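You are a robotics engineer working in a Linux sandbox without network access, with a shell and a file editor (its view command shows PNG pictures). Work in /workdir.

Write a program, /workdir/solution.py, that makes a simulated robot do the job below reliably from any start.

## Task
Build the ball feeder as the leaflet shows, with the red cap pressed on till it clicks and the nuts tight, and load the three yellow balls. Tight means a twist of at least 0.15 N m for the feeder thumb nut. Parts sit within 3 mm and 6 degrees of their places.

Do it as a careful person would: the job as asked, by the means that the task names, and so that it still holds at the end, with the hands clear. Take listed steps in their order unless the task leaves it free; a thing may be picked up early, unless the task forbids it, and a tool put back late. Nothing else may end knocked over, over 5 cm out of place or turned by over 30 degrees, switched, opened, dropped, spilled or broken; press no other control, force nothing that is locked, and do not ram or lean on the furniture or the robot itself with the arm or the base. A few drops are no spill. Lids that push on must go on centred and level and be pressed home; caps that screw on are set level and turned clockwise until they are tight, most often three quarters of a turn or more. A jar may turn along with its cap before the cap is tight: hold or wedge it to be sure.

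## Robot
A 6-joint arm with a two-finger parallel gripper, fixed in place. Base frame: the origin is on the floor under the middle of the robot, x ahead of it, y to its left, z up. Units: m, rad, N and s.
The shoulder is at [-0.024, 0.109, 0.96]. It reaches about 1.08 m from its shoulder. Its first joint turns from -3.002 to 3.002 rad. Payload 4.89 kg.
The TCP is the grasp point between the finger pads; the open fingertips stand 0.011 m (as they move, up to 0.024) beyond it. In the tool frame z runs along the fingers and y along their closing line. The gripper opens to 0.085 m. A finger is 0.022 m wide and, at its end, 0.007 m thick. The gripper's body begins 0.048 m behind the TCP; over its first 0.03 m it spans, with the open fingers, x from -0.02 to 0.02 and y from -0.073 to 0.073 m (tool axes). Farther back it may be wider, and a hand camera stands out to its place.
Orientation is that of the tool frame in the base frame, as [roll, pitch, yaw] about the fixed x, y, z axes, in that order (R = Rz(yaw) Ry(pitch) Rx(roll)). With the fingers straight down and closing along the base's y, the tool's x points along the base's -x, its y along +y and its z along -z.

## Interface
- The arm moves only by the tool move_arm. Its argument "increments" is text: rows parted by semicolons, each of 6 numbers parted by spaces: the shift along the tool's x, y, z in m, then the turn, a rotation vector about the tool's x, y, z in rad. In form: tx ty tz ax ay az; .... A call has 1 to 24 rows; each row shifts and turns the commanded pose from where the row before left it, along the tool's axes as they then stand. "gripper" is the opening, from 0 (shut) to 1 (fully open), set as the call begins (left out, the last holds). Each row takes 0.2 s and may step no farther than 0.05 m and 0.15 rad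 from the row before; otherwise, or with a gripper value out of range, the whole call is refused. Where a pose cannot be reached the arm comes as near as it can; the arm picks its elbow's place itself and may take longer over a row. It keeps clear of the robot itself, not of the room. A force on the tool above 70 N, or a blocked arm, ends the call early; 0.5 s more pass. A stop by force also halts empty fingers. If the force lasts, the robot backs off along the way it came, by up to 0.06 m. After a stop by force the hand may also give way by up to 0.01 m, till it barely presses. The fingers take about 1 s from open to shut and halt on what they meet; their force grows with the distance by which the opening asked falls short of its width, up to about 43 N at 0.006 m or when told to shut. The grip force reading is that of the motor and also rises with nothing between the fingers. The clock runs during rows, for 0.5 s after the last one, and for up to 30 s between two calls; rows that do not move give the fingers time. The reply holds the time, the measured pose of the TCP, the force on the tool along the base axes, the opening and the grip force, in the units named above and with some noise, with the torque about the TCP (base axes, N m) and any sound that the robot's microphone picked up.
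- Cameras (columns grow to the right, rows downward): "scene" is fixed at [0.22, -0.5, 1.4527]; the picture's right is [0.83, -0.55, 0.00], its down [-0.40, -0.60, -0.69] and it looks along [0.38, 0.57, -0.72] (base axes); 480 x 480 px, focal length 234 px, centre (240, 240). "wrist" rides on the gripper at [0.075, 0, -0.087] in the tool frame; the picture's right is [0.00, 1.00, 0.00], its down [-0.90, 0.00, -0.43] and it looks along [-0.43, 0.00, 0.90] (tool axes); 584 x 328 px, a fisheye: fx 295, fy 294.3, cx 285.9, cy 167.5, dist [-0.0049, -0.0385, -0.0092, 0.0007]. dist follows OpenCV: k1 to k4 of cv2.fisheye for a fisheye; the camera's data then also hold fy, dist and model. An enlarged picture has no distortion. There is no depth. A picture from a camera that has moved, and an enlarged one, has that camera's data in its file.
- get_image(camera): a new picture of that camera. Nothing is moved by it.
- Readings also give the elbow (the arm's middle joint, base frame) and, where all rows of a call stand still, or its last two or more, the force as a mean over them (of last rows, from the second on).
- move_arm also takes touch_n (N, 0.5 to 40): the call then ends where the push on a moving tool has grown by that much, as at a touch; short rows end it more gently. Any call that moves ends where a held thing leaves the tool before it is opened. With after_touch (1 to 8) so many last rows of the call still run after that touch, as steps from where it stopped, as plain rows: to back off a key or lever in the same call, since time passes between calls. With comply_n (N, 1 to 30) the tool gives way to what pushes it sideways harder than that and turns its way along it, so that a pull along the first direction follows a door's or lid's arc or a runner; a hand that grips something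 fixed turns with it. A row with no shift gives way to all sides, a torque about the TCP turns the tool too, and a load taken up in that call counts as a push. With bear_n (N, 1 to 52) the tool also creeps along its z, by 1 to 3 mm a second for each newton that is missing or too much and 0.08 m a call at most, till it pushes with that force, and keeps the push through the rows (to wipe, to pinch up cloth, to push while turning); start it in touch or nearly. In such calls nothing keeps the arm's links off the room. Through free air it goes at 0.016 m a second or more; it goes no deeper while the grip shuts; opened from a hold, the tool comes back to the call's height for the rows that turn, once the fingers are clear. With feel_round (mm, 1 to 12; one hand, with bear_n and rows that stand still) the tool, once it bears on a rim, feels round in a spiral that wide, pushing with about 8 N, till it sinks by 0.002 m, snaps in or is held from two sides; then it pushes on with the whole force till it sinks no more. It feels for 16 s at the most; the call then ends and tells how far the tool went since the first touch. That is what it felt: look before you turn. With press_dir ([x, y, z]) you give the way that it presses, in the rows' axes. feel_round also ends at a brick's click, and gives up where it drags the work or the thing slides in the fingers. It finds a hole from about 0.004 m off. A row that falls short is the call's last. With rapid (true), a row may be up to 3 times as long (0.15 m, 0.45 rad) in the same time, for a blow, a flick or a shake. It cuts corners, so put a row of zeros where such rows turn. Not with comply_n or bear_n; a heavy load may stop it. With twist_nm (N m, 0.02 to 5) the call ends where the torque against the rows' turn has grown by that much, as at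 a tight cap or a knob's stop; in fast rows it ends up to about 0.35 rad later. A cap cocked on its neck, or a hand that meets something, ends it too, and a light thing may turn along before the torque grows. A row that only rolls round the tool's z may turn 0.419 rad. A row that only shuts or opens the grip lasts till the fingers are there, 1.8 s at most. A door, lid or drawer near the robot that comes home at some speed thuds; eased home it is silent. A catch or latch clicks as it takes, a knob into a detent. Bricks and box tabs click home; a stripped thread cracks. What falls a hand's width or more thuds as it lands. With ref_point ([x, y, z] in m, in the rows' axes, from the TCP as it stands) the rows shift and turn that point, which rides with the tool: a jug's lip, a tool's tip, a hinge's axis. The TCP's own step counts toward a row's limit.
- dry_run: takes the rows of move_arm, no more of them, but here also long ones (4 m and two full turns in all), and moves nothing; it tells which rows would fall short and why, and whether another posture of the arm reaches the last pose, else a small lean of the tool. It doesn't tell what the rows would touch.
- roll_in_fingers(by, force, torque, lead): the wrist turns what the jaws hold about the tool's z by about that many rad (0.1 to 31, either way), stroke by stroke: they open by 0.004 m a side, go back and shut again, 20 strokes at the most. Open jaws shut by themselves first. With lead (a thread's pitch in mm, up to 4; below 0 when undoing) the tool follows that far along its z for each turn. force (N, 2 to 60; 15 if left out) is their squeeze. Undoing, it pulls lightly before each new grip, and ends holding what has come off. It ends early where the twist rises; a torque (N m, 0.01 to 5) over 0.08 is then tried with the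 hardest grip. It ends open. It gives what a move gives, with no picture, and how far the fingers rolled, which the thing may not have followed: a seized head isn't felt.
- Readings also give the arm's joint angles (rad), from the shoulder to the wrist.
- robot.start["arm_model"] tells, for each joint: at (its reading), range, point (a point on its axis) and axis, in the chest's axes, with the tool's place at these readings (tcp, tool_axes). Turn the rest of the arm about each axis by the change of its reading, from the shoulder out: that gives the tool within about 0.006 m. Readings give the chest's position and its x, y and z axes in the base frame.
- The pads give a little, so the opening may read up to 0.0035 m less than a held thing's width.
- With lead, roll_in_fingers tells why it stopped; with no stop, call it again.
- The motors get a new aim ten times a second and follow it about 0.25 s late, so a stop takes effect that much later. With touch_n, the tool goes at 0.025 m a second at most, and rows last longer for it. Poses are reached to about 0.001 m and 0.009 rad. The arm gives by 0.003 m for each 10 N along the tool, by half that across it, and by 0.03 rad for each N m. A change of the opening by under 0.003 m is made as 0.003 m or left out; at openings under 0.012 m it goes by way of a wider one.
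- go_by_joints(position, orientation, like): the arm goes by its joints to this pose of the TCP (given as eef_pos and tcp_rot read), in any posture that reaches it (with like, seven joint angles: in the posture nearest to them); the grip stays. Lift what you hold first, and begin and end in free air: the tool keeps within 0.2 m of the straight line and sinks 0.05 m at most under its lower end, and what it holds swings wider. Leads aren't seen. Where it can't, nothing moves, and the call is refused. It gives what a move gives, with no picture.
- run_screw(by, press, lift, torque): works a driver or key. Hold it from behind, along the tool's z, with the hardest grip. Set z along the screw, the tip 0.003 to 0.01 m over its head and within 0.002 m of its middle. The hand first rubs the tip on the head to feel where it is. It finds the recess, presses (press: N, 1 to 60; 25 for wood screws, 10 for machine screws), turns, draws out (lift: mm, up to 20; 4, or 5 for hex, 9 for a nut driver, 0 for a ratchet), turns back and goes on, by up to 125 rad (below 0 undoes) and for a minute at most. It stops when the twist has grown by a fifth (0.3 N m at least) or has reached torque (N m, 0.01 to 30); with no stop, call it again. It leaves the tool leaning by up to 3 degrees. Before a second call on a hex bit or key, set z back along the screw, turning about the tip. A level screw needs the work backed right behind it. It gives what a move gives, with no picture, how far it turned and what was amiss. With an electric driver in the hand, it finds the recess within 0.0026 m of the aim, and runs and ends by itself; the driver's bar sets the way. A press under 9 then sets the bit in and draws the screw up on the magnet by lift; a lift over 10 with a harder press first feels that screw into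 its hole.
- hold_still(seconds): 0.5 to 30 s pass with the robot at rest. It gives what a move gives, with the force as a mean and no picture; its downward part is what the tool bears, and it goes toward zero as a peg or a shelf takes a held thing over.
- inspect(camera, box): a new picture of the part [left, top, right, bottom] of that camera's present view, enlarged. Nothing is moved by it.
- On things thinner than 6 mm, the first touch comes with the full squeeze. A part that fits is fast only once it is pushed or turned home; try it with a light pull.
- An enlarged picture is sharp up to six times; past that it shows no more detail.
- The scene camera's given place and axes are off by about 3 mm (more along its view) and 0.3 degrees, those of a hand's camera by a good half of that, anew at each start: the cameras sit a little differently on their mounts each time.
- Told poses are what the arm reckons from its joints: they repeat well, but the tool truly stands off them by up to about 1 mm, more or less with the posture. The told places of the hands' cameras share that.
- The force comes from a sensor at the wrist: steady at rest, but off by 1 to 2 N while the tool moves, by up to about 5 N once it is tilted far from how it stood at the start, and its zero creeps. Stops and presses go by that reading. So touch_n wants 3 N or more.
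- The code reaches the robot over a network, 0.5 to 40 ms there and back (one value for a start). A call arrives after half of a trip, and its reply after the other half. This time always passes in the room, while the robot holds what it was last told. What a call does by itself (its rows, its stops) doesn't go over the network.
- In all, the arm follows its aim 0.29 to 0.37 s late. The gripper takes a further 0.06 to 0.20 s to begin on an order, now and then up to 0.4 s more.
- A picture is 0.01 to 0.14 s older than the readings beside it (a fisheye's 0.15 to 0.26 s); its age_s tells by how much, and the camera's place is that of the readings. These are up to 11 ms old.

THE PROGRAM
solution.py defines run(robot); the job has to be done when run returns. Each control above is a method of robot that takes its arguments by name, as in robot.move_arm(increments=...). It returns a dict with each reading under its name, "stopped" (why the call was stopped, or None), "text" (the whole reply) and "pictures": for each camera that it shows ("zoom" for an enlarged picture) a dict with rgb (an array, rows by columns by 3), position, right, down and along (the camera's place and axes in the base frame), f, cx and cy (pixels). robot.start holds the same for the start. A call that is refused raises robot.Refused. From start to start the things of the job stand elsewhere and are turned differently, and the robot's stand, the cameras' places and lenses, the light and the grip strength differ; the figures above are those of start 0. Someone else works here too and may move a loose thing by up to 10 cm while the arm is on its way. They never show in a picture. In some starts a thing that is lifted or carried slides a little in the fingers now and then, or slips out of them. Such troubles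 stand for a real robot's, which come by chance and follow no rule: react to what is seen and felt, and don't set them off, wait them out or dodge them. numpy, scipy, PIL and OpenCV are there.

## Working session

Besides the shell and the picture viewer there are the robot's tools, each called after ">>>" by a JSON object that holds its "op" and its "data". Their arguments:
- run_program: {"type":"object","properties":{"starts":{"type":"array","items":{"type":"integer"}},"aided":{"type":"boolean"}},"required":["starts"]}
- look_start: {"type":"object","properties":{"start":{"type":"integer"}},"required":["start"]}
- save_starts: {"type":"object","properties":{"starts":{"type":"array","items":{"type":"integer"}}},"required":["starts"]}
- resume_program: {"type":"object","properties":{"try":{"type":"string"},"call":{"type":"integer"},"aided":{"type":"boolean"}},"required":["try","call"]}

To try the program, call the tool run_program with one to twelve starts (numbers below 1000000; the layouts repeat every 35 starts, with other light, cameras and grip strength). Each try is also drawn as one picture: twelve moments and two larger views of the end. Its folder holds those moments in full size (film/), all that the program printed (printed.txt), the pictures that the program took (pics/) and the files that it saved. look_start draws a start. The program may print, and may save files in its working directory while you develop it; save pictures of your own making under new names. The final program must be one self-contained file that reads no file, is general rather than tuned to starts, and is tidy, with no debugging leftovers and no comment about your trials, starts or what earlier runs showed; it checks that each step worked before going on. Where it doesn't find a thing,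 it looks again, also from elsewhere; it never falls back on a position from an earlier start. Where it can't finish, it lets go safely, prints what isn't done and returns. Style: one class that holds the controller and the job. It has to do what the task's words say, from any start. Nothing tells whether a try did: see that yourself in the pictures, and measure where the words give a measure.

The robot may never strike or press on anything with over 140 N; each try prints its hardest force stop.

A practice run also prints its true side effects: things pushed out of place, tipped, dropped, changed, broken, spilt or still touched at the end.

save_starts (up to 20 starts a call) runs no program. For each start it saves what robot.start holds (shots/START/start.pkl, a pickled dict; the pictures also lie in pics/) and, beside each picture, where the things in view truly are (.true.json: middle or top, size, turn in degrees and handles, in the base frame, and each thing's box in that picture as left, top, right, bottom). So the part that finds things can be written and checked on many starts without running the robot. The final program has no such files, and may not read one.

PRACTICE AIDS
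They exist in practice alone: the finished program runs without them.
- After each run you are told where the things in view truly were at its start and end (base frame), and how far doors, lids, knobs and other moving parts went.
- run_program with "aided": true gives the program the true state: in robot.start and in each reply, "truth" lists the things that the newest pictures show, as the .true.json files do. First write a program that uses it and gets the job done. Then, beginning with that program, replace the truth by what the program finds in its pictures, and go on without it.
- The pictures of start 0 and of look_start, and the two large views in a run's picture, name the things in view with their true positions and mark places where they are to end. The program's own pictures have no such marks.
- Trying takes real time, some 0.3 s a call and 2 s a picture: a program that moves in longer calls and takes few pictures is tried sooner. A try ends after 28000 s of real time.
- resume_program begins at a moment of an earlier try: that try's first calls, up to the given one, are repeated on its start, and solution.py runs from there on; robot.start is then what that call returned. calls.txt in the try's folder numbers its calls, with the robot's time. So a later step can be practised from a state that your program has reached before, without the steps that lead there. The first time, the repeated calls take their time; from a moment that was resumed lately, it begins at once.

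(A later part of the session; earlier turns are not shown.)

```bash
cd /workdir && cat src/d_world.py
```

```text
    # ------------------------------------------------------------------ looking around

    def held_thing(self):
        return self.held and Record(part=self.held.part, pose=self.tool @ self.held.pose)

    def picture(self, points, margin=1.15):
        """An enlarged picture of the hand camera that frames these points."""
        lens = self.lens
        local = apply(inverse(self.tool @ self.eye), points)
        angle = np.arctan2(norm(local[:, :2], axis=1), local[:, 2])
        bent = angle * (1 + sum(k * angle ** (2 * n + 2) for n, k in enumerate(lens['dist'])))
        pixels = unit(local[:, :2]) * bent[:, None] * lens['f'] + [lens['cx'], lens['cy']]
        size = np.array(lens['rgb'].shape[1::-1], float)
        low, high = np.clip([pixels.min(0), pixels.max(0)], 0, size)
        half = float(np.clip((high - low).max() / 2 * margin, 55, size[1] / 2))
        centre = np.clip((low + high) / 2, half, size - half)
        reply = self.robot.inspect(camera='wrist', box=[round(float(v), 1) for v in (*centre - half, *centre + half)])
        zoom = reply['pictures']['zoom']
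        return self.view_of(zoom, min(1.0, norm(local.mean(0)) / zoom['f'] / (0.2 * MM)))

    def picture_of(self, *things):
        return self.picture(np.vstack([apply(t.pose, t.part.cloud) for t in things]), 1.25)

    def aim(self, point, distance, slant=0.0, swing=0.0, subject=None, inward=0.22):
        """Takes the open hand to where its camera sees the point from this distance; tells whether it could.

        The line of sight runs inward toward the fingers and is slanted to the side by the slant; the hand
        is turned from its heading by the swing. Places are preferred from which nothing hides the subject.
        """
        points = self.obstacles()
        others = [t for t in self.built + self.loose if subject and t is not subject and norm(self.middle(t) - point) < 0.2]
        heading = self.coordinates(self.tool)[5] + swing
        sight = np.array([-math.sin(inward), 0.0, math.cos(inward)])
        outward = np.cross(unit((point - self.shoulder) * [1, 1, 0]), UP)
        options = [(abs(yaw) * 0.3 + lean * 2 + more * 12, yaw, lean, more, side)
                   for yaw in np.arange(-6, 7) * 0.5 for lean in (0, 0.12, 0.25, 0.4, 0.6)
                   for more in (0, 0.05, 0.1, 0.18) for side in ((1, -1) if slant else (0,))]
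        best = Record(cost=math.inf)
        for cost, yaw, lean, more, side in sorted(options):
            attitude = turn(*outward * lean) @ turn(z=heading + yaw) @ turn(x=side * slant) @ DOWN
            pose = placed(attitude, point - attitude[:3, :3] @ (sight * (distance + more) + self.eye[:3, 3]))
            if cost < best.cost and self.reachable(pose) and self.gap(pose, 0.085, points) > 0.025:
                for other in others:
                    cost += 5 * self.hides(other.part, other.pose, apply(subject.pose, subject.part.cloud[::3]),
                                           (pose @ self.eye)[:3, 3]).mean()
                best = min(best, Record(cost=cost, pose=pose), key=lambda option: option.cost)
        if best.cost < math.inf:
            self.travel(best.pose, 0.085)
        return best.cost < math.inf

    def survey(self, point, distance, **how):
        """A view of the bench around the point, as wide as it gets clear of the fingers."""
        self.aim(point, distance, **how)
        band = [(-math.sin(a), 0.0, math.cos(a)) for a in (-0.11, 0.52)]
        return self.picture(apply(self.tool, self.eye[:3, 3] + np.array(band)), 1.0)

    def scan(self, point, distance=0.4):
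        """Looks at the bench around the point and brings the map of it up to date."""
        view = self.survey(np.r_[point[:2], self.bench + 0.02], distance)
        wanted = {step.name for step in STEPS[len(self.built) - 1:]} | {'ball ring'}
        found = self.spot(view, sorted(wanted))
        self.loose = [t for t in self.loose if self.visible(view, apply(t.pose, t.part.cloud), self.built).mean() < 0.9]
        for thing in found:
            twins = [t for t in self.loose if t.part is thing.part
                     and norm(self.middle(t) - self.middle(thing)) < max(0.014, t.part.radius)]
            if not twins or thing.shown > 0.8:
                self.loose = [t for t in self.loose if not any(t is twin for twin in twins)] + [thing]
        self.map_clutter(view)
        self.map_boards(view)
        return view

    def map_clutter(self, view):
        """Notes what the view shows besides wood and known parts: paper stands tall, pegs and the rest are low."""
        scale = self.coarse_scale(view)
        foreign, paper, light = (self.coarse(layer, scale) for layer in (view.foreign, view.colours['paper'], view.light))
        sure = self.built + [t for t in self.loose if t.score > 2.75]
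        known = cv2.dilate(self.cover(view, sure, scale, light.shape), np.ones((7, 7), np.uint8)) > 0
        rest = ndimage.binary_opening((foreign > 0.5) & ~known, np.ones((4, 4)))
        blobs, count = ndimage.label(rest)
        tall = np.r_[False, ndimage.sum(paper, blobs, range(1, count + 1)) > 500][blobs]
        feet = np.c_[self.clutter[:, :2], np.full(len(self.clutter), self.bench)]
        kept = [self.clutter[~self.in_frame(view, feet, 8)]]
        for mask, height, every in ((tall, 0.24, 5), (rest & ~tall, 0.03, 3)):
            for contour in cv2.findContours(mask.astype(np.uint8), cv2.RETR_EXTERNAL, cv2.CHAIN_APPROX_NONE)[0]:
                kept.append(self.on_plane(view, contour[::every, 0] / scale, self.bench) * [1, 1, 0] + height * UP)
        ring = np.hypot(*np.mgrid[-5:6, -5:6]).round() == 5
        glint = cv2.blur(light, (2, 2)) - ndimage.percentile_filter(light, 85, footprint=ring)
        pegs = np.argwhere((glint > 0.17) & (glint == ndimage.maximum_filter(glint, 7)) & ~known & ~rest)[:, ::-1]
        for top in self.on_plane(view, pegs / scale, self.bench + 0.022):
            kept.append(top * [1, 1, 0] + MM * np.array([(3, 0, 23), (-3, 0, 23), (0, 3, 23), (0, -3, 23)]))
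        self.clutter = np.vstack(kept)

    def map_boards(self, view):
        """Notes a strip of board behind each straight edge between light wood and dark."""
        scale = self.coarse_scale(view)
        light = self.coarse(view.light, scale)
        wood = ndimage.binary_erosion(self.coarse(view.foreign, scale) < 0.5)
        edges = cv2.Canny(np.uint8(np.clip(170 + 100 * light, 0, 255)), 25, 45) * wood
        lines = cv2.HoughLinesP(edges, 1, math.pi / 360, 20, minLineLength=25, maxLineGap=30)
        self.boards = []
        for ends in [] if lines is None else lines.reshape(-1, 2, 2):
            along = np.linspace(*ends, int(norm(ends[1] - ends[0])))
            across = unit(ends[1] - ends[0])[::-1] * [1, -1]
            sides = along + np.array([-9, -3, 3, 9])[:, None, None] * across
            tones = self.sample(light, sides)
            rise = np.where(self.sample(np.float32(wood), sides).min(0) > 0.5, tones[2:] - tones[:2], np.nan)
            rise = np.where(rise[0] * rise[1] > 0, np.minimum(*abs(rise)) * np.sign(rise[0]), 0 * rise[0])
            sign = np.sign(np.nansum(rise))
            good = np.flatnonzero(ndimage.binary_opening(sign * rise > 0.17, np.ones(3)))
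            if len(good) > max(15, 0.5 * np.isfinite(rise).sum()):
                pixels = np.array([along[good[0]], along[good[-1]], along[good[0]] - sign * 9 * across])
                first, last, inner = self.on_plane(view, (pixels + 0.5) / scale - 0.5, self.bench + BOARD)[:, :2]
                inward = unit(last - first)[::-1] * [1, -1]
                self.boards.append((first, np.array([last - first, 0.05 * inward * np.sign(inward @ (inner - first))])))

    def ground(self, points):
        """The height of the bench or a board under each point, within the part of it that was scanned last."""
        heights = np.full(len(points), self.bench)
        for corner, sides in self.boards:
            local = (points[:, :2] - corner) @ unit(sides).T
            heights[((local > -1.5 * MM) & (local < norm(sides, axis=1) + 1.5 * MM)).all(1)] = self.bench + BOARD
        return heights

    def find_base(self):
        """Finds the base, with all that is built on it, and where the camera sits on its mount."""
        built = self.built or [Record(part=self.parts['base'], pose=np.eye(4))]
        stations = [self.middle(built[0])] * bool(self.built)
        stations += [np.r_[self.shoulder[:2] + r * np.array([math.cos(a), math.sin(a)]), self.bench]
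                     for r in (0.62, 0.8, 0.45) for a in (0.25, -0.15, 0.65, -0.55, 1.05)]
        for _ in range(len(stations)):
            view = self.survey(stations.pop(0), 0.6)
            scale = self.coarse_scale(view)
            paint = self.coarse(view.colours['grey'], scale)
            best = Record(score=1.1, group=None)
            for guess in self.guesses(view, built[0].part, paint, scale):
                group = [Record(part=t.part, pose=guess.pose @ inverse(built[0].pose) @ t.pose) for t in built]
                score = guess.merit + self.fit(group, [view], [0.01, 0.01, 0.01, 0.005, 0.005, 0.1], (12, 9, 6, 4, 2.5, 2))
                best = max(best, Record(score=score, group=group), key=lambda option: option.score)
            if best.group:
                self.built = best.group
                if self.measure_base():
                    return
        raise RuntimeError('the base is nowhere to be seen')

    def measure_base(self):
        """Fits the base and the camera's mount to views from several sides; tells whether they fit."""
        views = []
        for slant, swing in ((0, 0), (0.5, 0), (0, 2.1), (0.5, 0), (0, 2.1)):
            self.aim(self.middle(self.built[0]) + 0.03 * UP, 0.36, slant, swing)
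            views.append(self.picture(apply(self.built[0].pose, self.built[0].part.cloud), 1.05))
            share = self.fit(self.built, views, [0.01, 0.01, 0.01, 0.005, 0.005, 0.05], (20, 12, 7, 4, 2.5, 2),
                             calibrate=len(views) > 1)
            if share < 0.4:
                return False
        self.bench = self.built[0].pose[2, 3]
        return True

    def search(self, name):
        """Scans the bench, from the base outward, until a part of this name turns up."""
        for distance in (0.55, 0.42):
            for x, y in ((0, -0.28), (0, 0.28), (0, 0), (0.17, -0.28), (-0.17, -0.28), (0.17, 0.28), (-0.17, 0.28),
                         (-0.17, 0), (0.17, 0), (0, -0.55), (0, 0.55), (0.17, -0.55), (0.17, 0.55)):
                self.scan(self.middle(self.built[0]) + [x, y, 0], distance)
                if any(t.part.name == name and not self.doubted(t) for t in self.loose):
                    return
            self.doubts = []
        if not any(t.part.name == name for t in self.loose):
            raise RuntimeError(f'no {name} is to be seen')

    def doubted(self, thing):
        return sum(name == thing.part.name and norm(place - self.middle(thing)) < 0.015 for name, place in self.doubts)

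    def find(self, name, near=None):
        """Looks at the likeliest loose part of this name afresh, from two sides, and returns it."""
        def likeliest():
            options = [t for t in self.loose if t.part.name == name]
            if near is not None:
                return min(options, key=lambda t: norm(self.middle(t) - near), default=None)
            return max(options, default=None,
                       key=lambda t: t.score - self.doubted(t) + 0.3 * (tilt_of(t.pose) < 0.3))

        for _ in range(6):
            thing = likeliest()
            if thing is None or self.doubted(thing) > 1:
                self.search(name)
                thing = likeliest()
            place = self.middle(thing)
            first = self.scan(place)
            thing = min((t for t in self.loose if t.part.name == name and t.view is first),
                        key=lambda t: norm(self.middle(t) - place) + 0.2 * self.doubted(t), default=None)
            if thing is None or not self.aim(self.middle(thing), 0.27, slant=0.5, subject=thing):
                self.doubts.append((name, place))
                continue
            second = self.picture(self.middle(thing) + thing.part.size / 2 * np.vstack([np.eye(3), -np.eye(3)]), 1.4)
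            if self.triangulate(thing, (first, second)):
                thing.score = max(thing.score, 3.0)
                mask = self.cover(first, [thing], self.coarse_scale(first), thing.mask.shape)
                self.loose = [t for t in self.loose if t is thing or t.view is not first or mask[t.mask > 0].mean() < 0.5]
                self.map_clutter(first)
                return thing
            self.doubts.append((name, self.middle(thing)))
        raise RuntimeError(f'no {name} could be made out')

    def outlined(self, thing, views):
        """The few poses of a spotted part, at any slant, at which its silhouette best matches both views."""
        part, middle, play = thing.part, self.middle(thing), 12
        if part.folds:
            attitudes = [turn(*tilt * np.array([math.cos(a), math.sin(a)])) @ rival for rival in thing.rivals
                         for tilt in (0, 0.3) for a in np.arange(0, 6 if tilt else 1) * math.tau / 6]
        else:
            tilts = np.radians(range(0, 1 if 'ball' in part.name else 91 if part.reversible else 181, 15))
            attitudes = [turn(z=a) @ turn(y=tilt) for tilt in tilts
                         for a in np.linspace(0, math.tau, 1 + round(27 * math.sin(tilt)), endpoint=False)]
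        scales = [self.coarse_scale(view) for view in views]
        paints = [self.coarse(view.colours[part.colour], scale) for view, scale in zip(views, scales)]
        options = []
        for attitude in attitudes:
            trial = Record(part=part, pose=placed(attitude, middle) @ shift(*-part.centre), merit=0.0)
            planes, eyes = [], [self.camera(view)[:3, 3] for view in views]
            for view, scale, paint, eye in zip(views, scales, paints, eyes):
                kernel, corner = self.stencil(view, trial, scale)
                window = cv2.warpAffine(paint, np.c_[np.eye(2), play - corner], np.add(kernel.shape[::-1], 2 * play))
                _, merit, _, at = cv2.minMaxLoc(cv2.matchTemplate(window, kernel, cv2.TM_CCORR))
                ray = unit(self.on_plane(view, self.project(view, middle) + (np.array(at) - play) / scale, middle[2]) - eye)
                planes.append(np.eye(3) - np.outer(ray, ray))
                trial.merit += merit
            point = np.linalg.solve(sum(planes), sum(plane @ eye for plane, eye in zip(planes, eyes)))
            trial.merit -= 60 * norm(planes[0] @ (point - eyes[0]))
            trial.pose = shift(*point - middle) @ trial.pose
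            options.append(trial)
        chosen = []
        for trial in sorted(options, key=lambda option: -option.merit):
            changes = [inverse(pose) @ trial.pose for pose in chosen]
            if len(chosen) < 5 and all((norm(turn_of(c)) if part.folds else tilt_of(c)) > 0.28 for c in changes):
                chosen.append(trial.pose)
        return chosen

    def triangulate(self, thing, views):
        """Settles a spotted part's stance and pose from two views; tells whether it is what it seemed."""
        part = thing.part
        sights = [unit(self.middle(thing) - self.camera(view)[:3, 3]) for view in views]
        poses = self.outlined(thing, views)
        depths = np.arange(-0.03, 0.016, 0.001)
        for rival in thing.rivals:
            clouds = apply(rival, part.cloud) + depths[:, None, None] * sights[0]
            match = self.sample(views[1].colours[part.colour], self.project(views[1], clouds)).mean(1)
            poses.append(shift(*np.average(depths, weights=np.maximum(match - match.max() + 0.03, 0)) * sights[0]) @ rival)
        options = []
        for pose in poses:
            free = Record(part=part, pose=pose, score=0.0)
            self.fit([free], views, [0.004] * 3 + [0.25] * 3, (14, 9, 6, 4, 2.5, 2), behind=self.built)
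            options.append(free)
            for rest in (0, math.pi / 2, math.pi):
                if abs(tilt_of(free.pose) - rest) < 0.12:
                    options.append(Record(part=part, pose=self.levelled(free, rest), score=0.05))
                    spin = 0.2 if rest == math.pi / 2 and part.folds else 1e-4
                    self.fit(options[-1:], views, [0.004] * 3 + [spin, spin, 0.2], (4, 2.5, 2), behind=self.built)
        for option in options:
            option.foot = apply(option.pose, part.skin)[:, 2].min() - part.pitch / 2 - self.bench
            option.score += (np.mean([self.likeness(view, option, self.built) for view in views])
                             + 0.04 * (tilt_of(option.pose) < 0.4) - 100 * max(0.0, -option.foot - 0.002))
        best = max(options, key=lambda option: option.score)
        thing.pose, thing.likeness = best.pose, best.score
        for level in (0.0, BOARD):
            if abs(best.foot - level) < 0.003 and abs(math.sin(2 * tilt_of(best.pose))) < 0.01:
                thing.pose = shift(*sum(sights) * (level - best.foot) / sum(sights)[2]) @ best.pose
        return best.score > 1.9

    def levelled(self, thing, tilt):
        """The thing's pose, turned about its middle to exactly this tilt."""
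        hinge = unit(np.cross(UP, thing.pose[:3, 2]))
        attitude = turn(*hinge * (tilt - tilt_of(thing.pose))) @ thing.pose
        return placed(attitude, self.middle(thing)) @ shift(*-thing.part.centre)
```

```bash
cd /workdir && cat src/e_job.py
```

```text
    # ------------------------------------------------------------------ planning a grip

    def holds(self, part, lying):
        """Poses of the tool on a part that it grips, each with the width between the fingers.

        A round part that lies can also be taken nearer its foot, or by its two faces.
        """
        site, width, _ = GRIPS[part.name]
        site, width = np.array(site) * MM, width * MM
        for lean in np.radians(LEANS):
            attitude = DOWN @ turn(y=lean)
            tip = 0.011 * (UP + attitude[:3, 2])
            corners = tip + 0.011 * np.array([[1], [-1]]) * attitude[:3, 0]
            if abs(lean) < math.pi / 2:
                tip[2] -= min(0.0, corners[:, 2].min())
            else:
                tip[2] -= max(0.0, site[2] + corners[:, 2].max() - part.height + 1.5 * MM)
            if lying:
                forward = np.sign(attitude[0, 2])
                tip[0] -= forward * max(0.0, (forward * corners[:, 0]).max() - part.radius + 1.5 * MM)
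            for slide in (0.0, 0.005, 0.01) if lying and not part.folds and abs(attitude[2, 2]) < 0.6 else (0.0,):
                yield placed(attitude, tip - slide * UP) @ shift(z=-self.fingertip(width)), width, 50 * slide
        if lying and not part.folds and part.height < 0.07:
            for roll in (math.pi / 2, -math.pi / 2):
                across = shift(z=part.height / 2 - site[2]) @ turn(y=math.pi / 2) @ turn(z=roll)
                yield across @ shift(z=0.004 - self.fingertip(part.height)), part.height, 0.3

    def grips(self, thing):
        """Ways to take the thing from above: each with the thing's pose, spun if it is round, and the tool's on it."""
        part, pose = thing.part, thing.pose
        site, _, headings = GRIPS[part.name]
        site = shift(*np.array(site) * MM)
        if part.name == 'ball':
            pose = shift(*self.middle(thing) - part.centre)
        elif not part.folds and 0.02 < tilt_of(pose) < 3.12:
            pose = pose @ turn(z=math.atan2(pose[2, 1], pose[2, 0]))
        ends = [pose] + [pose @ shift(z=part.height) @ turn(y=math.pi)] * part.reversible
        holds = list(self.holds(part, abs(pose[2, 2]) < 0.7))
        for end in (end for end in ends if end[2, 2] > -0.3 or not part.reversible):
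            for heading, (hold, width, cost) in itertools.product(np.radians(headings), holds):
                if part.folds:
                    grip = Record(pose=end, tool=site @ turn(z=heading) @ hold, width=width, cost=cost)
                else:
                    grip = Record(pose=end @ turn(z=heading), tool=site @ hold, width=width, cost=cost)
                if (grip.pose @ grip.tool)[2, 2] < -0.55:
                    yield grip

    def on_board(self, view, tool, width):
        """How much it looks as if the open fingers would come down on the edge of a board, which is dark."""
        tips = apply(tool, np.array([(x, y * (width + JAW_PLAY + 0.008) / 2, self.fingertip(width))
                                     for x in (-0.011, 0, 0.011) for y in (1, -1)]))
        dark = ramp(self.sample(view.light, self.project(view, tips)[None])[0], -0.2, -0.4)
        return (dark * (tips[:, 2] < self.bench + BOARD + MM)).max()

    def strain(self, tool, width, points, floor):
        """What it costs to come down to this pose of the tool and leave it; infinite if it can't be done."""
        way = [tool, tool @ shift(z=-0.03), self.raised(tool @ shift(z=-0.03), 0.06)]
        high = self.raised(tool, max(0.0, self.bench + 0.24 - tool[2, 3]))
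        if not all(self.reachable(pose) for pose in way + [high]) or self.lowest(tool, width) < floor:
            return math.inf
        gap = min(self.gap(pose, width + JAW_PLAY, points) for pose in way)
        if gap < 1.5 * MM:
            return math.inf
        return 3 * max(0.0, 1 - gap / 0.008) ** 2 + 0.3 * max(0.0, 1 - gap / 0.03) + 0.05 * abs(self.wrist(tool)[1])

    def plan(self, thing, targets, steepest=1.0):
        """The best grip that takes the thing to one of the target poses, or None."""
        middle = self.middle(thing)
        points = self.obstacles(without=thing)
        points = points[np.minimum(norm(points - middle, axis=1), norm(points - targets[0][:3, 3], axis=1)) < 0.4]
        own = apply(thing.pose, thing.part.cloud)
        askew = abs(math.sin(2 * tilt_of(thing.pose))) > 0.1 and thing.part.name != 'ball'
        floor = self.bench + BOARD if askew else own[:, 2].min()
        heading = self.coordinates(self.tool)[5]
        best, costs = Record(cost=math.inf), {}
        for grip in sorted(self.grips(thing), key=lambda grip: (grip.pose @ grip.tool)[2, 2]):
            take = grip.pose @ grip.tool
            lift = max(0.0, floor + MM - self.lowest(take, grip.width))
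            take = self.raised(take, lift)
            grip.tool = inverse(grip.pose) @ take
            slants = [tilt_of(take @ DOWN)] + [tilt_of(target @ grip.tool @ DOWN) for target in targets]
            if lift > 0.005 or 2 * slants[0] ** 2 + slants[0] > best.cost or min(slants[1:]) > steepest:
                continue
            if self.gap(take, grip.width + JAW_PLAY, own) < 0.5 * MM:
                continue
            cost = self.strain(take, grip.width, points, floor) + 2 * slants[0] ** 2 + slants[0] + 100 * lift
            cost += grip.cost + 2 * self.on_board(thing.view, take, grip.width)
            cost += 0.03 * abs(self.coordinates(take)[5] - heading)
            for target, slant in zip(targets, slants[1:]):
                if cost + 2 * slant ** 2 < best.cost and slant <= steepest:
                    put = target @ grip.tool
                    key = tuple(put.round(3).ravel())
                    if key not in costs:
                        costs[key] = self.strain(put, grip.width, points, self.bench) + 2 * slant ** 2
                    total = cost + costs[key] + 0.03 * abs(self.coordinates(put)[5] - self.coordinates(take)[5])
                    if total < best.cost:
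                        best = Record(cost=total, grip=grip, target=target)
        return best if best.cost < math.inf else None

    # ------------------------------------------------------------------ taking and letting go

    def take(self, thing, grip):
        """Grips the thing and lifts it."""
        name = thing.part.name
        thing.pose = grip.pose
        depth = self.fingertip(grip.width) - apply(inverse(grip.tool), thing.part.cloud)[:, 2].min()
        back = shift(z=-depth - 0.015)
        self.travel(thing.pose @ grip.tool @ back, grip.width + JAW_PLAY, wary=0.05)
        before = self.middle(thing)
        view = self.picture_of(thing)
        self.fit([thing], [view], [0.002, 0.002, 2e-5, 1e-3, 1e-3, 0.03], behind=self.built)
        if self.likeness(view, thing, self.built) < 1.6 or norm(self.middle(thing) - before) > 0.004:
            raise RuntimeError(f'the {name} is no longer where it was')
        goal = thing.pose @ grip.tool
        if norm((goal @ back - self.order)[:3, 3]) > MM:
            self.move(goal @ back)
        self.align(goal @ back, self.fingertip(grip.width) * UP, 0.8 * MM)
        self.move(goal @ shift(z=-0.014), *self.between(goal @ shift(z=-0.014), goal, 0.0025), stride=0.005, touch_n=4)
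        if (inverse(self.tool) @ goal)[2, 3] > 0.003:
            y, z = grip.width / 2 + JAW_PLAY / 2 + 0.004, self.fingertip(grip.width)
            self.bumps = np.vstack([self.bumps, apply(self.tool, np.array([[0, y, z], [0, -y, z]]))])
            self.move(goal @ back, stride=0.01)
            raise RuntimeError(f'a finger met something beside the {name}')
        self.set_jaws(grip.width - BALL_SQUEEZE if name == 'ball' else 0)
        if not -0.0045 < self.opening - grip.width < 0.003:
            self.set_jaws(grip.width + JAW_PLAY)
            self.move(goal @ back, stride=0.01)
            raise RuntimeError(f'the fingers did not close on the {name}')
        self.loose = [t for t in self.loose if t is not thing]
        self.held = Record(part=thing.part, pose=inverse(self.tool) @ thing.pose, width=grip.width,
                           origin=thing.pose, taken=self.order)
        self.bumps = self.bumps[:0]
        self.visited.append(self.middle(thing)[:2])
        self.move(self.raised(self.order, 0.025), stride=0.006)
        self.move(self.raised(self.order, max(0.0, self.bench + 0.16 - self.lowest(self.order, self.opening))),
                  stride=0.025, settle=2)
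        self.look_in_hand()

    def look_in_hand(self, wary=False):
        """Finds how the part sits in the fingers now; tells whether it could be made out.

        One picture tells little of distance, so the part is first taken to be where it was, then to have
        slid up or down, and only then to have swung as well.
        """
        view = self.picture_of(self.held_thing())
        start, view.held = view.held, None
        axes = turn(z=math.atan2(-self.tool[0, 1], self.tool[1, 1]))
        pads = self.tool @ shift(z=self.fingertip(self.held.width) - 0.008)
        slides = np.arange(-0.003, apply(start.pose, start.part.cloud)[:, 2].max() - pads[2, 3] + 0.008, 0.003)
        swings = [side * angle for angle in (0.04, 0.12, 0.2, 0.3, 0.42, 0.55, 0.7, 0.9) for side in (1, -1)]
        tight, loose = [1e-4, 7e-4, 2.5e-4, 0.003, 0.003, 0.03], [0.002, 7e-4, 0.002, 0.005, 0.1, 0.03]
        best = Record(score=-1)
        for doubt, slack, changes in ((0.0, loose if wary else tight, [(0, 0)]), (0.1, tight, itertools.product(slides, [0])),
                                      (0.25, loose, itertools.product(slides[1::2], swings))):
            for slide, swing in changes:
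                trial = Record(part=start.part, pose=self.raised(pads @ turn(y=swing) @ inverse(pads) @ start.pose, -slide))
                share = self.fit([trial], [view], slack, axes=axes)
                shown = [self.in_frame(view, apply(t.pose, t.part.cloud)).mean() for t in (start, trial)]
                trial.likeness = self.likeness(view, trial) - max(0.0, shown[0] - shown[1])
                trial.score = trial.likeness + share / 2 - doubt - abs(swing) / 2
                best = max(best, trial, key=lambda option: option.score)
            if best.score > 2.4:
                break
        if best.likeness > 1.65:
            self.held.pose = inverse(self.tool) @ best.pose
        elif start.part.name == 'ball':
            self.lose()
        return best.likeness > 1.65

    def let_go(self):
        """Opens the fingers a little and draws them back from the part, and up clear of the feeder."""
        held, self.held = self.held, None
        depth = self.fingertip(held.width) - apply(held.pose, held.part.cloud)[:, 2].min()
        self.set_jaws(held.width + JAW_PLAY)
        back = self.order @ shift(z=-depth - 0.015)
        self.move(back, self.raised(back, max(0.0, self.bench + 0.15 - self.lowest(back, self.opening))), stride=0.015, settle=2)

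    def lower(self, goal, beyond, feel=True, force=7):
        """Takes the held part straight down to the goal, and beyond it till it bears, feeling round where it catches.

        Tells how far it stays above the goal.
        """
        left, spirals = math.inf, 2 * feel
        for _ in range(8):
            heights = [self.order[2, 3] - goal[2, 3]]
            while heights[-1] > -beyond or len(heights) < 2:
                heights.append(heights[-1] - (0.005 if 0.009 < heights[-1] < heights[0] - 0.02 else 0.0016))
            self.move(*[self.raised(goal, height) for height in heights[1:]], touch_n=force)
            before, left = left, self.tool[2, 3] - goal[2, 3]
            if left < 0.003 or before - left < 0.001 and not spirals:
                break
            if before - left < 0.001:
                self.send([np.zeros(6)] * 2, bear_n=6, feel_round=3, press_dir=(-self.tool[2, :3]).round(4).tolist())
                self.order, spirals = self.tool, spirals - 1
                goal = placed(goal, np.r_[self.tool[:2, 3], goal[2, 3]])
        return left

    def set_down(self, pose, feel=False):
        """Puts the held part down on the bench, at this pose or on whatever is under it."""
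        self.travel(self.raised(pose, 0.05) @ inverse(self.held.pose))
        before = self.held.pose
        self.look_in_hand()
        goal = pose @ inverse(self.held.pose)
        if not self.reachable(goal):
            goal = pose @ inverse(before)
        self.move(self.raised(goal, 0.03), stride=0.005, touch_n=4)
        self.align(self.raised(goal, 0.03), self.held.pose[:3, 3], 0.8 * MM)
        self.lower(goal, 0.004, feel, 4)
        thing = self.held_thing()
        self.let_go()
        thing.score, thing.view = 3.0, None
        self.loose.append(thing)
        return thing

    # ------------------------------------------------------------------ parts that lie awkwardly

    def free_spot(self, near):
        """A point on the bench with plain, empty wood all round it."""
        known = np.array([self.middle(t)[:2] for t in self.built[:1] + [t for t in self.loose if t.score > 2.9]] + self.visited)
        spread = cv2.convexHull(np.float32(known))
        options = []
        for place in self.visited[5:6] + [near, known.mean(0)]:
            view = self.scan(place, 0.55)
            scale = self.coarse_scale(view)
            light, foreign = self.coarse(view.light, scale), self.coarse(view.foreign, scale)
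            rough = ndimage.maximum_filter(ndimage.gaussian_gradient_magnitude(light, 1.5) * 25 + foreign, 41,
                                           mode='constant', cval=9)
            points = self.obstacles()
            for row, column in np.argwhere(rough[::8, ::8] < 1) * 8:
                spot = self.on_plane(view, np.array([column, row]) / scale, self.bench)
                if cv2.pointPolygonTest(spread, tuple(spot[:2]), True) > -0.02:
                    room = (norm(points[:, :2] - spot[:2], axis=1) - 0.6 * (points[:, 2] - self.bench)).min()
                    far = max(0.0, abs(norm((spot - self.shoulder)[:2]) - 0.6) - 0.1)
                    options.append((rough[row, column] + 12 * max(0.0, 0.09 - room) + 5 * far, tuple(spot)))
            if min(options, default=[9])[0] < 0.6:
                break
        if not options:
            raise RuntimeError('there is no free place on the bench')
        return np.array(min(options)[1])

    def plan_move(self, thing, spot):
        """A plan that stands the thing up at the spot, or else lays it on its side or its head there, or None."""
        part = thing.part
        stances = [((0,), part.centre[2]), ((math.pi / 2, -math.pi / 2), part.radius), ((math.pi,), part.centre[2])]
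        for tilts, lift in stances[:1 if part.folds else 3]:
            plan = self.plan(thing, [shift(*spot + (lift + BOARD) * UP) @ turn(z=a) @ turn(y=tilt) @ shift(*-part.centre)
                                     for a in np.radians(ANY) for tilt in tilts])
            if plan:
                return plan

    def blocker(self, thing, spot):
        """The loose part that keeps the fingers from moving the thing to the spot, or None."""
        loose, self.loose = self.loose, [t for t in self.loose if t.part.name not in GRIPS]
        plan = self.plan_move(thing, spot)
        self.loose = loose
        if plan:
            take, width = plan.grip.pose @ plan.grip.tool, plan.grip.width + JAW_PLAY
            return min((t for t in loose if t is not thing and t.part.name in GRIPS), default=None,
                       key=lambda t: self.gap(take, width, apply(t.pose, t.part.cloud)))

    def make_ready(self, thing):
        """Makes a thing easier to take: moves it, or what hems it in, to a free spot. Tells where it is then."""
        name, place = thing.part.name, self.middle(thing)
        spot = self.free_spot(place)
        for depth in range(3):
            thing = self.find(thing.part.name, self.middle(thing))
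            plan = self.plan_move(thing, spot)
            if plan:
                self.take(thing, plan.grip)
                moved = self.set_down(self.raised(plan.target, -BOARD))
                return place if depth else self.middle(moved)
            thing = self.blocker(thing, spot)
            if not thing:
                break
        raise RuntimeError(f'the fingers can not get at the {name}')

    # ------------------------------------------------------------------ the steps of the leaflet

    def seat(self, step):
        """The pose in which the step's part belongs, centred on what carries it."""
        base = self.built[0].pose
        seat = base @ step.seat
        if step.on != 'base':
            carrier = next(t for t in self.built if t.part.name == step.on)
            yaw = math.remainder(turn_of(inverse(base) @ carrier.pose)[2], math.pi / 2) if carrier.part.folds else 0
            top = apply(carrier.pose, carrier.part.height * UP)
            seat = placed(seat @ turn(z=yaw), np.r_[top[:2], seat[2, 3]])
        return seat

    def check_base(self):
        """Follows the base in a picture from where the hand is; raises if it is no longer about there."""
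        view = self.picture_of(*self.built)
        group = [Record(part=t.part, pose=t.pose) for t in self.built]
        if self.fit(group, [view], [0.002, 0.002, 0.0002, 1e-4, 1e-4, 0.02], (12, 7, 4, 2.5, 2)) < 0.4:
            self.base_lost = True
            raise RuntimeError('the base is no longer where it was')
        self.built = group

    def fetch(self, step):
        """Takes the step's part in a grip that can put it on its seat; returns its turn about the seat's axis."""
        part = self.parts[step.name]
        spins = [turn(z=a) for a in np.arange(0, math.tau - 0.01, math.tau / (part.folds or 24))]
        place = None
        for _ in range(5):
            thing = self.find(step.name, place)
            seat = self.raised(self.seat(step), step.drop)
            plan = self.plan(thing, [seat @ spin for spin in spins], step.steepest)
            if plan:
                self.take(thing, plan.grip)
                return inverse(seat) @ plan.target
            place = self.make_ready(thing)
        raise RuntimeError(f'the {step.name} can not be taken the right way')

    def insert(self, step, spin):
        """Brings the held part down onto its seat."""
        above = max(step.lead_in + 0.012, self.bench + 0.15 - self.seat(step)[2, 3])
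        for attempt in range(4):
            self.travel(self.raised(self.seat(step) @ spin, above) @ inverse(self.held.pose))
            self.delivered = step.name != 'nut'
            if not self.look_in_hand(wary=attempt % 2):
                raise RuntimeError(f'the {step.name} has turned in the fingers')
            self.check_base()
            goal = self.seat(step) @ spin @ inverse(self.held.pose)
            if not self.reachable(goal) or step.name == 'nut' and tilt_of(goal @ DOWN) > 0.05:
                raise RuntimeError(f'the {step.name} has turned in the fingers')
            start = self.raised(goal, step.lead_in + 0.004)
            if self.move(self.raised(goal, above), start, stride=0.005, touch_n=5):
                self.align(start, self.held.pose[:3, 3])
                if step.name == 'nut':
                    if self.lower(self.raised(goal, NUT_RUN), 0.005, force=4) < 0.003 and self.screw(goal):
                        return
                elif -0.004 < self.lower(self.raised(goal, step.drop), 0.005 * (not step.drop)) < 0.003:
                    return
            self.move(placed(self.order, np.r_[self.order[:2, 3], goal[2, 3] + above]), stride=0.008)
        raise RuntimeError(f'the {step.name} does not go onto its seat')

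    def screw(self, goal):
        """Runs the held nut down its thread; tells whether it came tight on its seat, else takes it off again."""
        held, self.held = self.held, None
        rolled = 0.0
        for _ in range(8):
            if self.tool[2, 3] < goal[2, 3] - MM:
                self.move(self.raised(self.order, 0.003), settle=2)
            turns = (self.tool[2, 3] - goal[2, 3]) / MM + 1.5
            self.note(self.robot.roll_in_fingers(by=min(31.0, turns * math.tau), lead=1.0, torque=NUT_TORQUE, force=15))
            self.order, rolled = self.tool, rolled + abs(self.reply.get('fingers rolled', 0))
            if 'torque asked' in (self.reply['stopped'] or ''):
                if self.tool[2, 3] < goal[2, 3] + 0.0033:
                    self.held = held
                    return True
                break
        for _ in range(3):
            if self.opening > held.width + 0.003:
                self.note(self.robot.roll_in_fingers(by=-min(31.0, rolled + 6), lead=-1.0, force=15))
        self.order = self.tool
        self.set_jaws(0)
        self.held = held
        return False

    def seated(self, step):
        """Looks whether the step's part sits on its seat; returns it as it sits, or None."""
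        thing = Record(part=self.parts[step.name], pose=self.seat(step))
        for slant in (0.0, 0.0) if step.name == 'ball' else (None, 0.3, 0.7):
            if slant is not None:
                self.aim(self.middle(thing), 0.25, slant, 0.5, thing, inward=0.22 * bool(slant))
            trial = Record(part=thing.part, pose=thing.pose)
            view = self.picture_of(trial)
            share = self.fit([trial], [view], [0.002, 0.002, 0.0002, 0.005, 0.005, 0.04], behind=self.built)
            off = norm(self.middle(trial) - self.middle(thing))
            if share > 0.3 and self.likeness(view, trial, self.built) > 1.7 and off < 0.0035:
                return trial

    def press_home(self, step):
        """Presses on the seated cap with the shut fingertips until it clicks."""
        top = apply(self.seat(step), self.parts[step.name].height * UP)
        goal = self.pose_at(np.r_[top + self.fingertip(0) * UP, 0, 0, self.coordinates(self.tool)[5]])
        self.travel(self.raised(goal, 0.03), 0.0)
        self.move(self.raised(goal, 0.003), stride=0.01)
        home = False
        for depth in np.arange(0.009, 0.024, 0.003):
            self.move(self.raised(goal, -depth), stride=0.002, settle=2)
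            home = 'snap' in self.sounds or 'click' in self.sounds
            if home or self.reply['force'][2] > 36:
                home = home or self.tool[2, 3] < goal[2, 3] + MM
                break
        self.move(self.raised(goal, 0.04), stride=0.008, settle=2, gripper=0.4)
        if not home:
            raise RuntimeError('the cap does not click')

    def fit_part(self, step):
        """Does one step of the leaflet."""
        if not (self.delivered and self.seated(step)):
            self.sounds, self.delivered = '', False
            self.insert(step, self.fetch(step))
            self.delivered = True
            self.let_go()
        if step.name == 'cap':
            self.press_home(step)
        thing = self.seated(step)
        if not thing:
            raise RuntimeError(f'the {step.name} is not to be seen on its seat')
        self.built.append(thing)
        self.delivered = False

    def recover(self):
        """After a mishap: gets clear, puts back what the hand still holds and finds the base again if need be."""
        self.move(self.raised(self.order, max(0.0, self.bench + 0.16 - self.lowest(self.order, self.opening))), stride=0.01)
        if self.held:
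            pose, self.delivered = self.held.origin, False
            if tilt_of(inverse(self.held.taken) @ pose @ inverse(self.held.pose)) > 0.2:
                pose = self.held.taken @ self.held.pose
                pose = self.raised(pose, self.bench - apply(pose, self.held.part.cloud)[:, 2].min())
            self.set_down(pose, feel=True)
        if self.base_lost:
            self.find_base()
            self.base_lost = False

    def build(self):
        """Works through the steps, and tries each again after a mishap."""
        mishaps = 0
        while len(self.built) <= len(STEPS):
            try:
                if mishaps:
                    self.recover()
                self.fit_part(STEPS[len(self.built) - 1])
                mishaps = 0
            except (RuntimeError, self.robot.Refused) as mishap:
                mishaps += 1
                if mishaps > 5:
                    raise
                print(f'Trying again: {mishap}.')

    def run(self):
        try:
            self.move(self.raised(self.order, max(0.0, self.bench + 0.35 - self.tool[2, 3])))
            self.find_base()
            for y in (-0.28, 0.0, 0.28):
                self.scan(self.middle(self.built[0]) + [0.02, y, 0], 0.6)
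            self.build()
            print('The feeder is built and loaded.')
        except (RuntimeError, self.robot.Refused) as mishap:
            left = ', '.join(step.name for step in STEPS[max(0, len(self.built) - 1):])
            print(f'Giving up: {mishap}. Not fitted: {left}.')
            self.base_lost = False
            with contextlib.suppress(RuntimeError, self.robot.Refused):
                self.recover()


def run(robot):
    FeederJob(robot).run()
```

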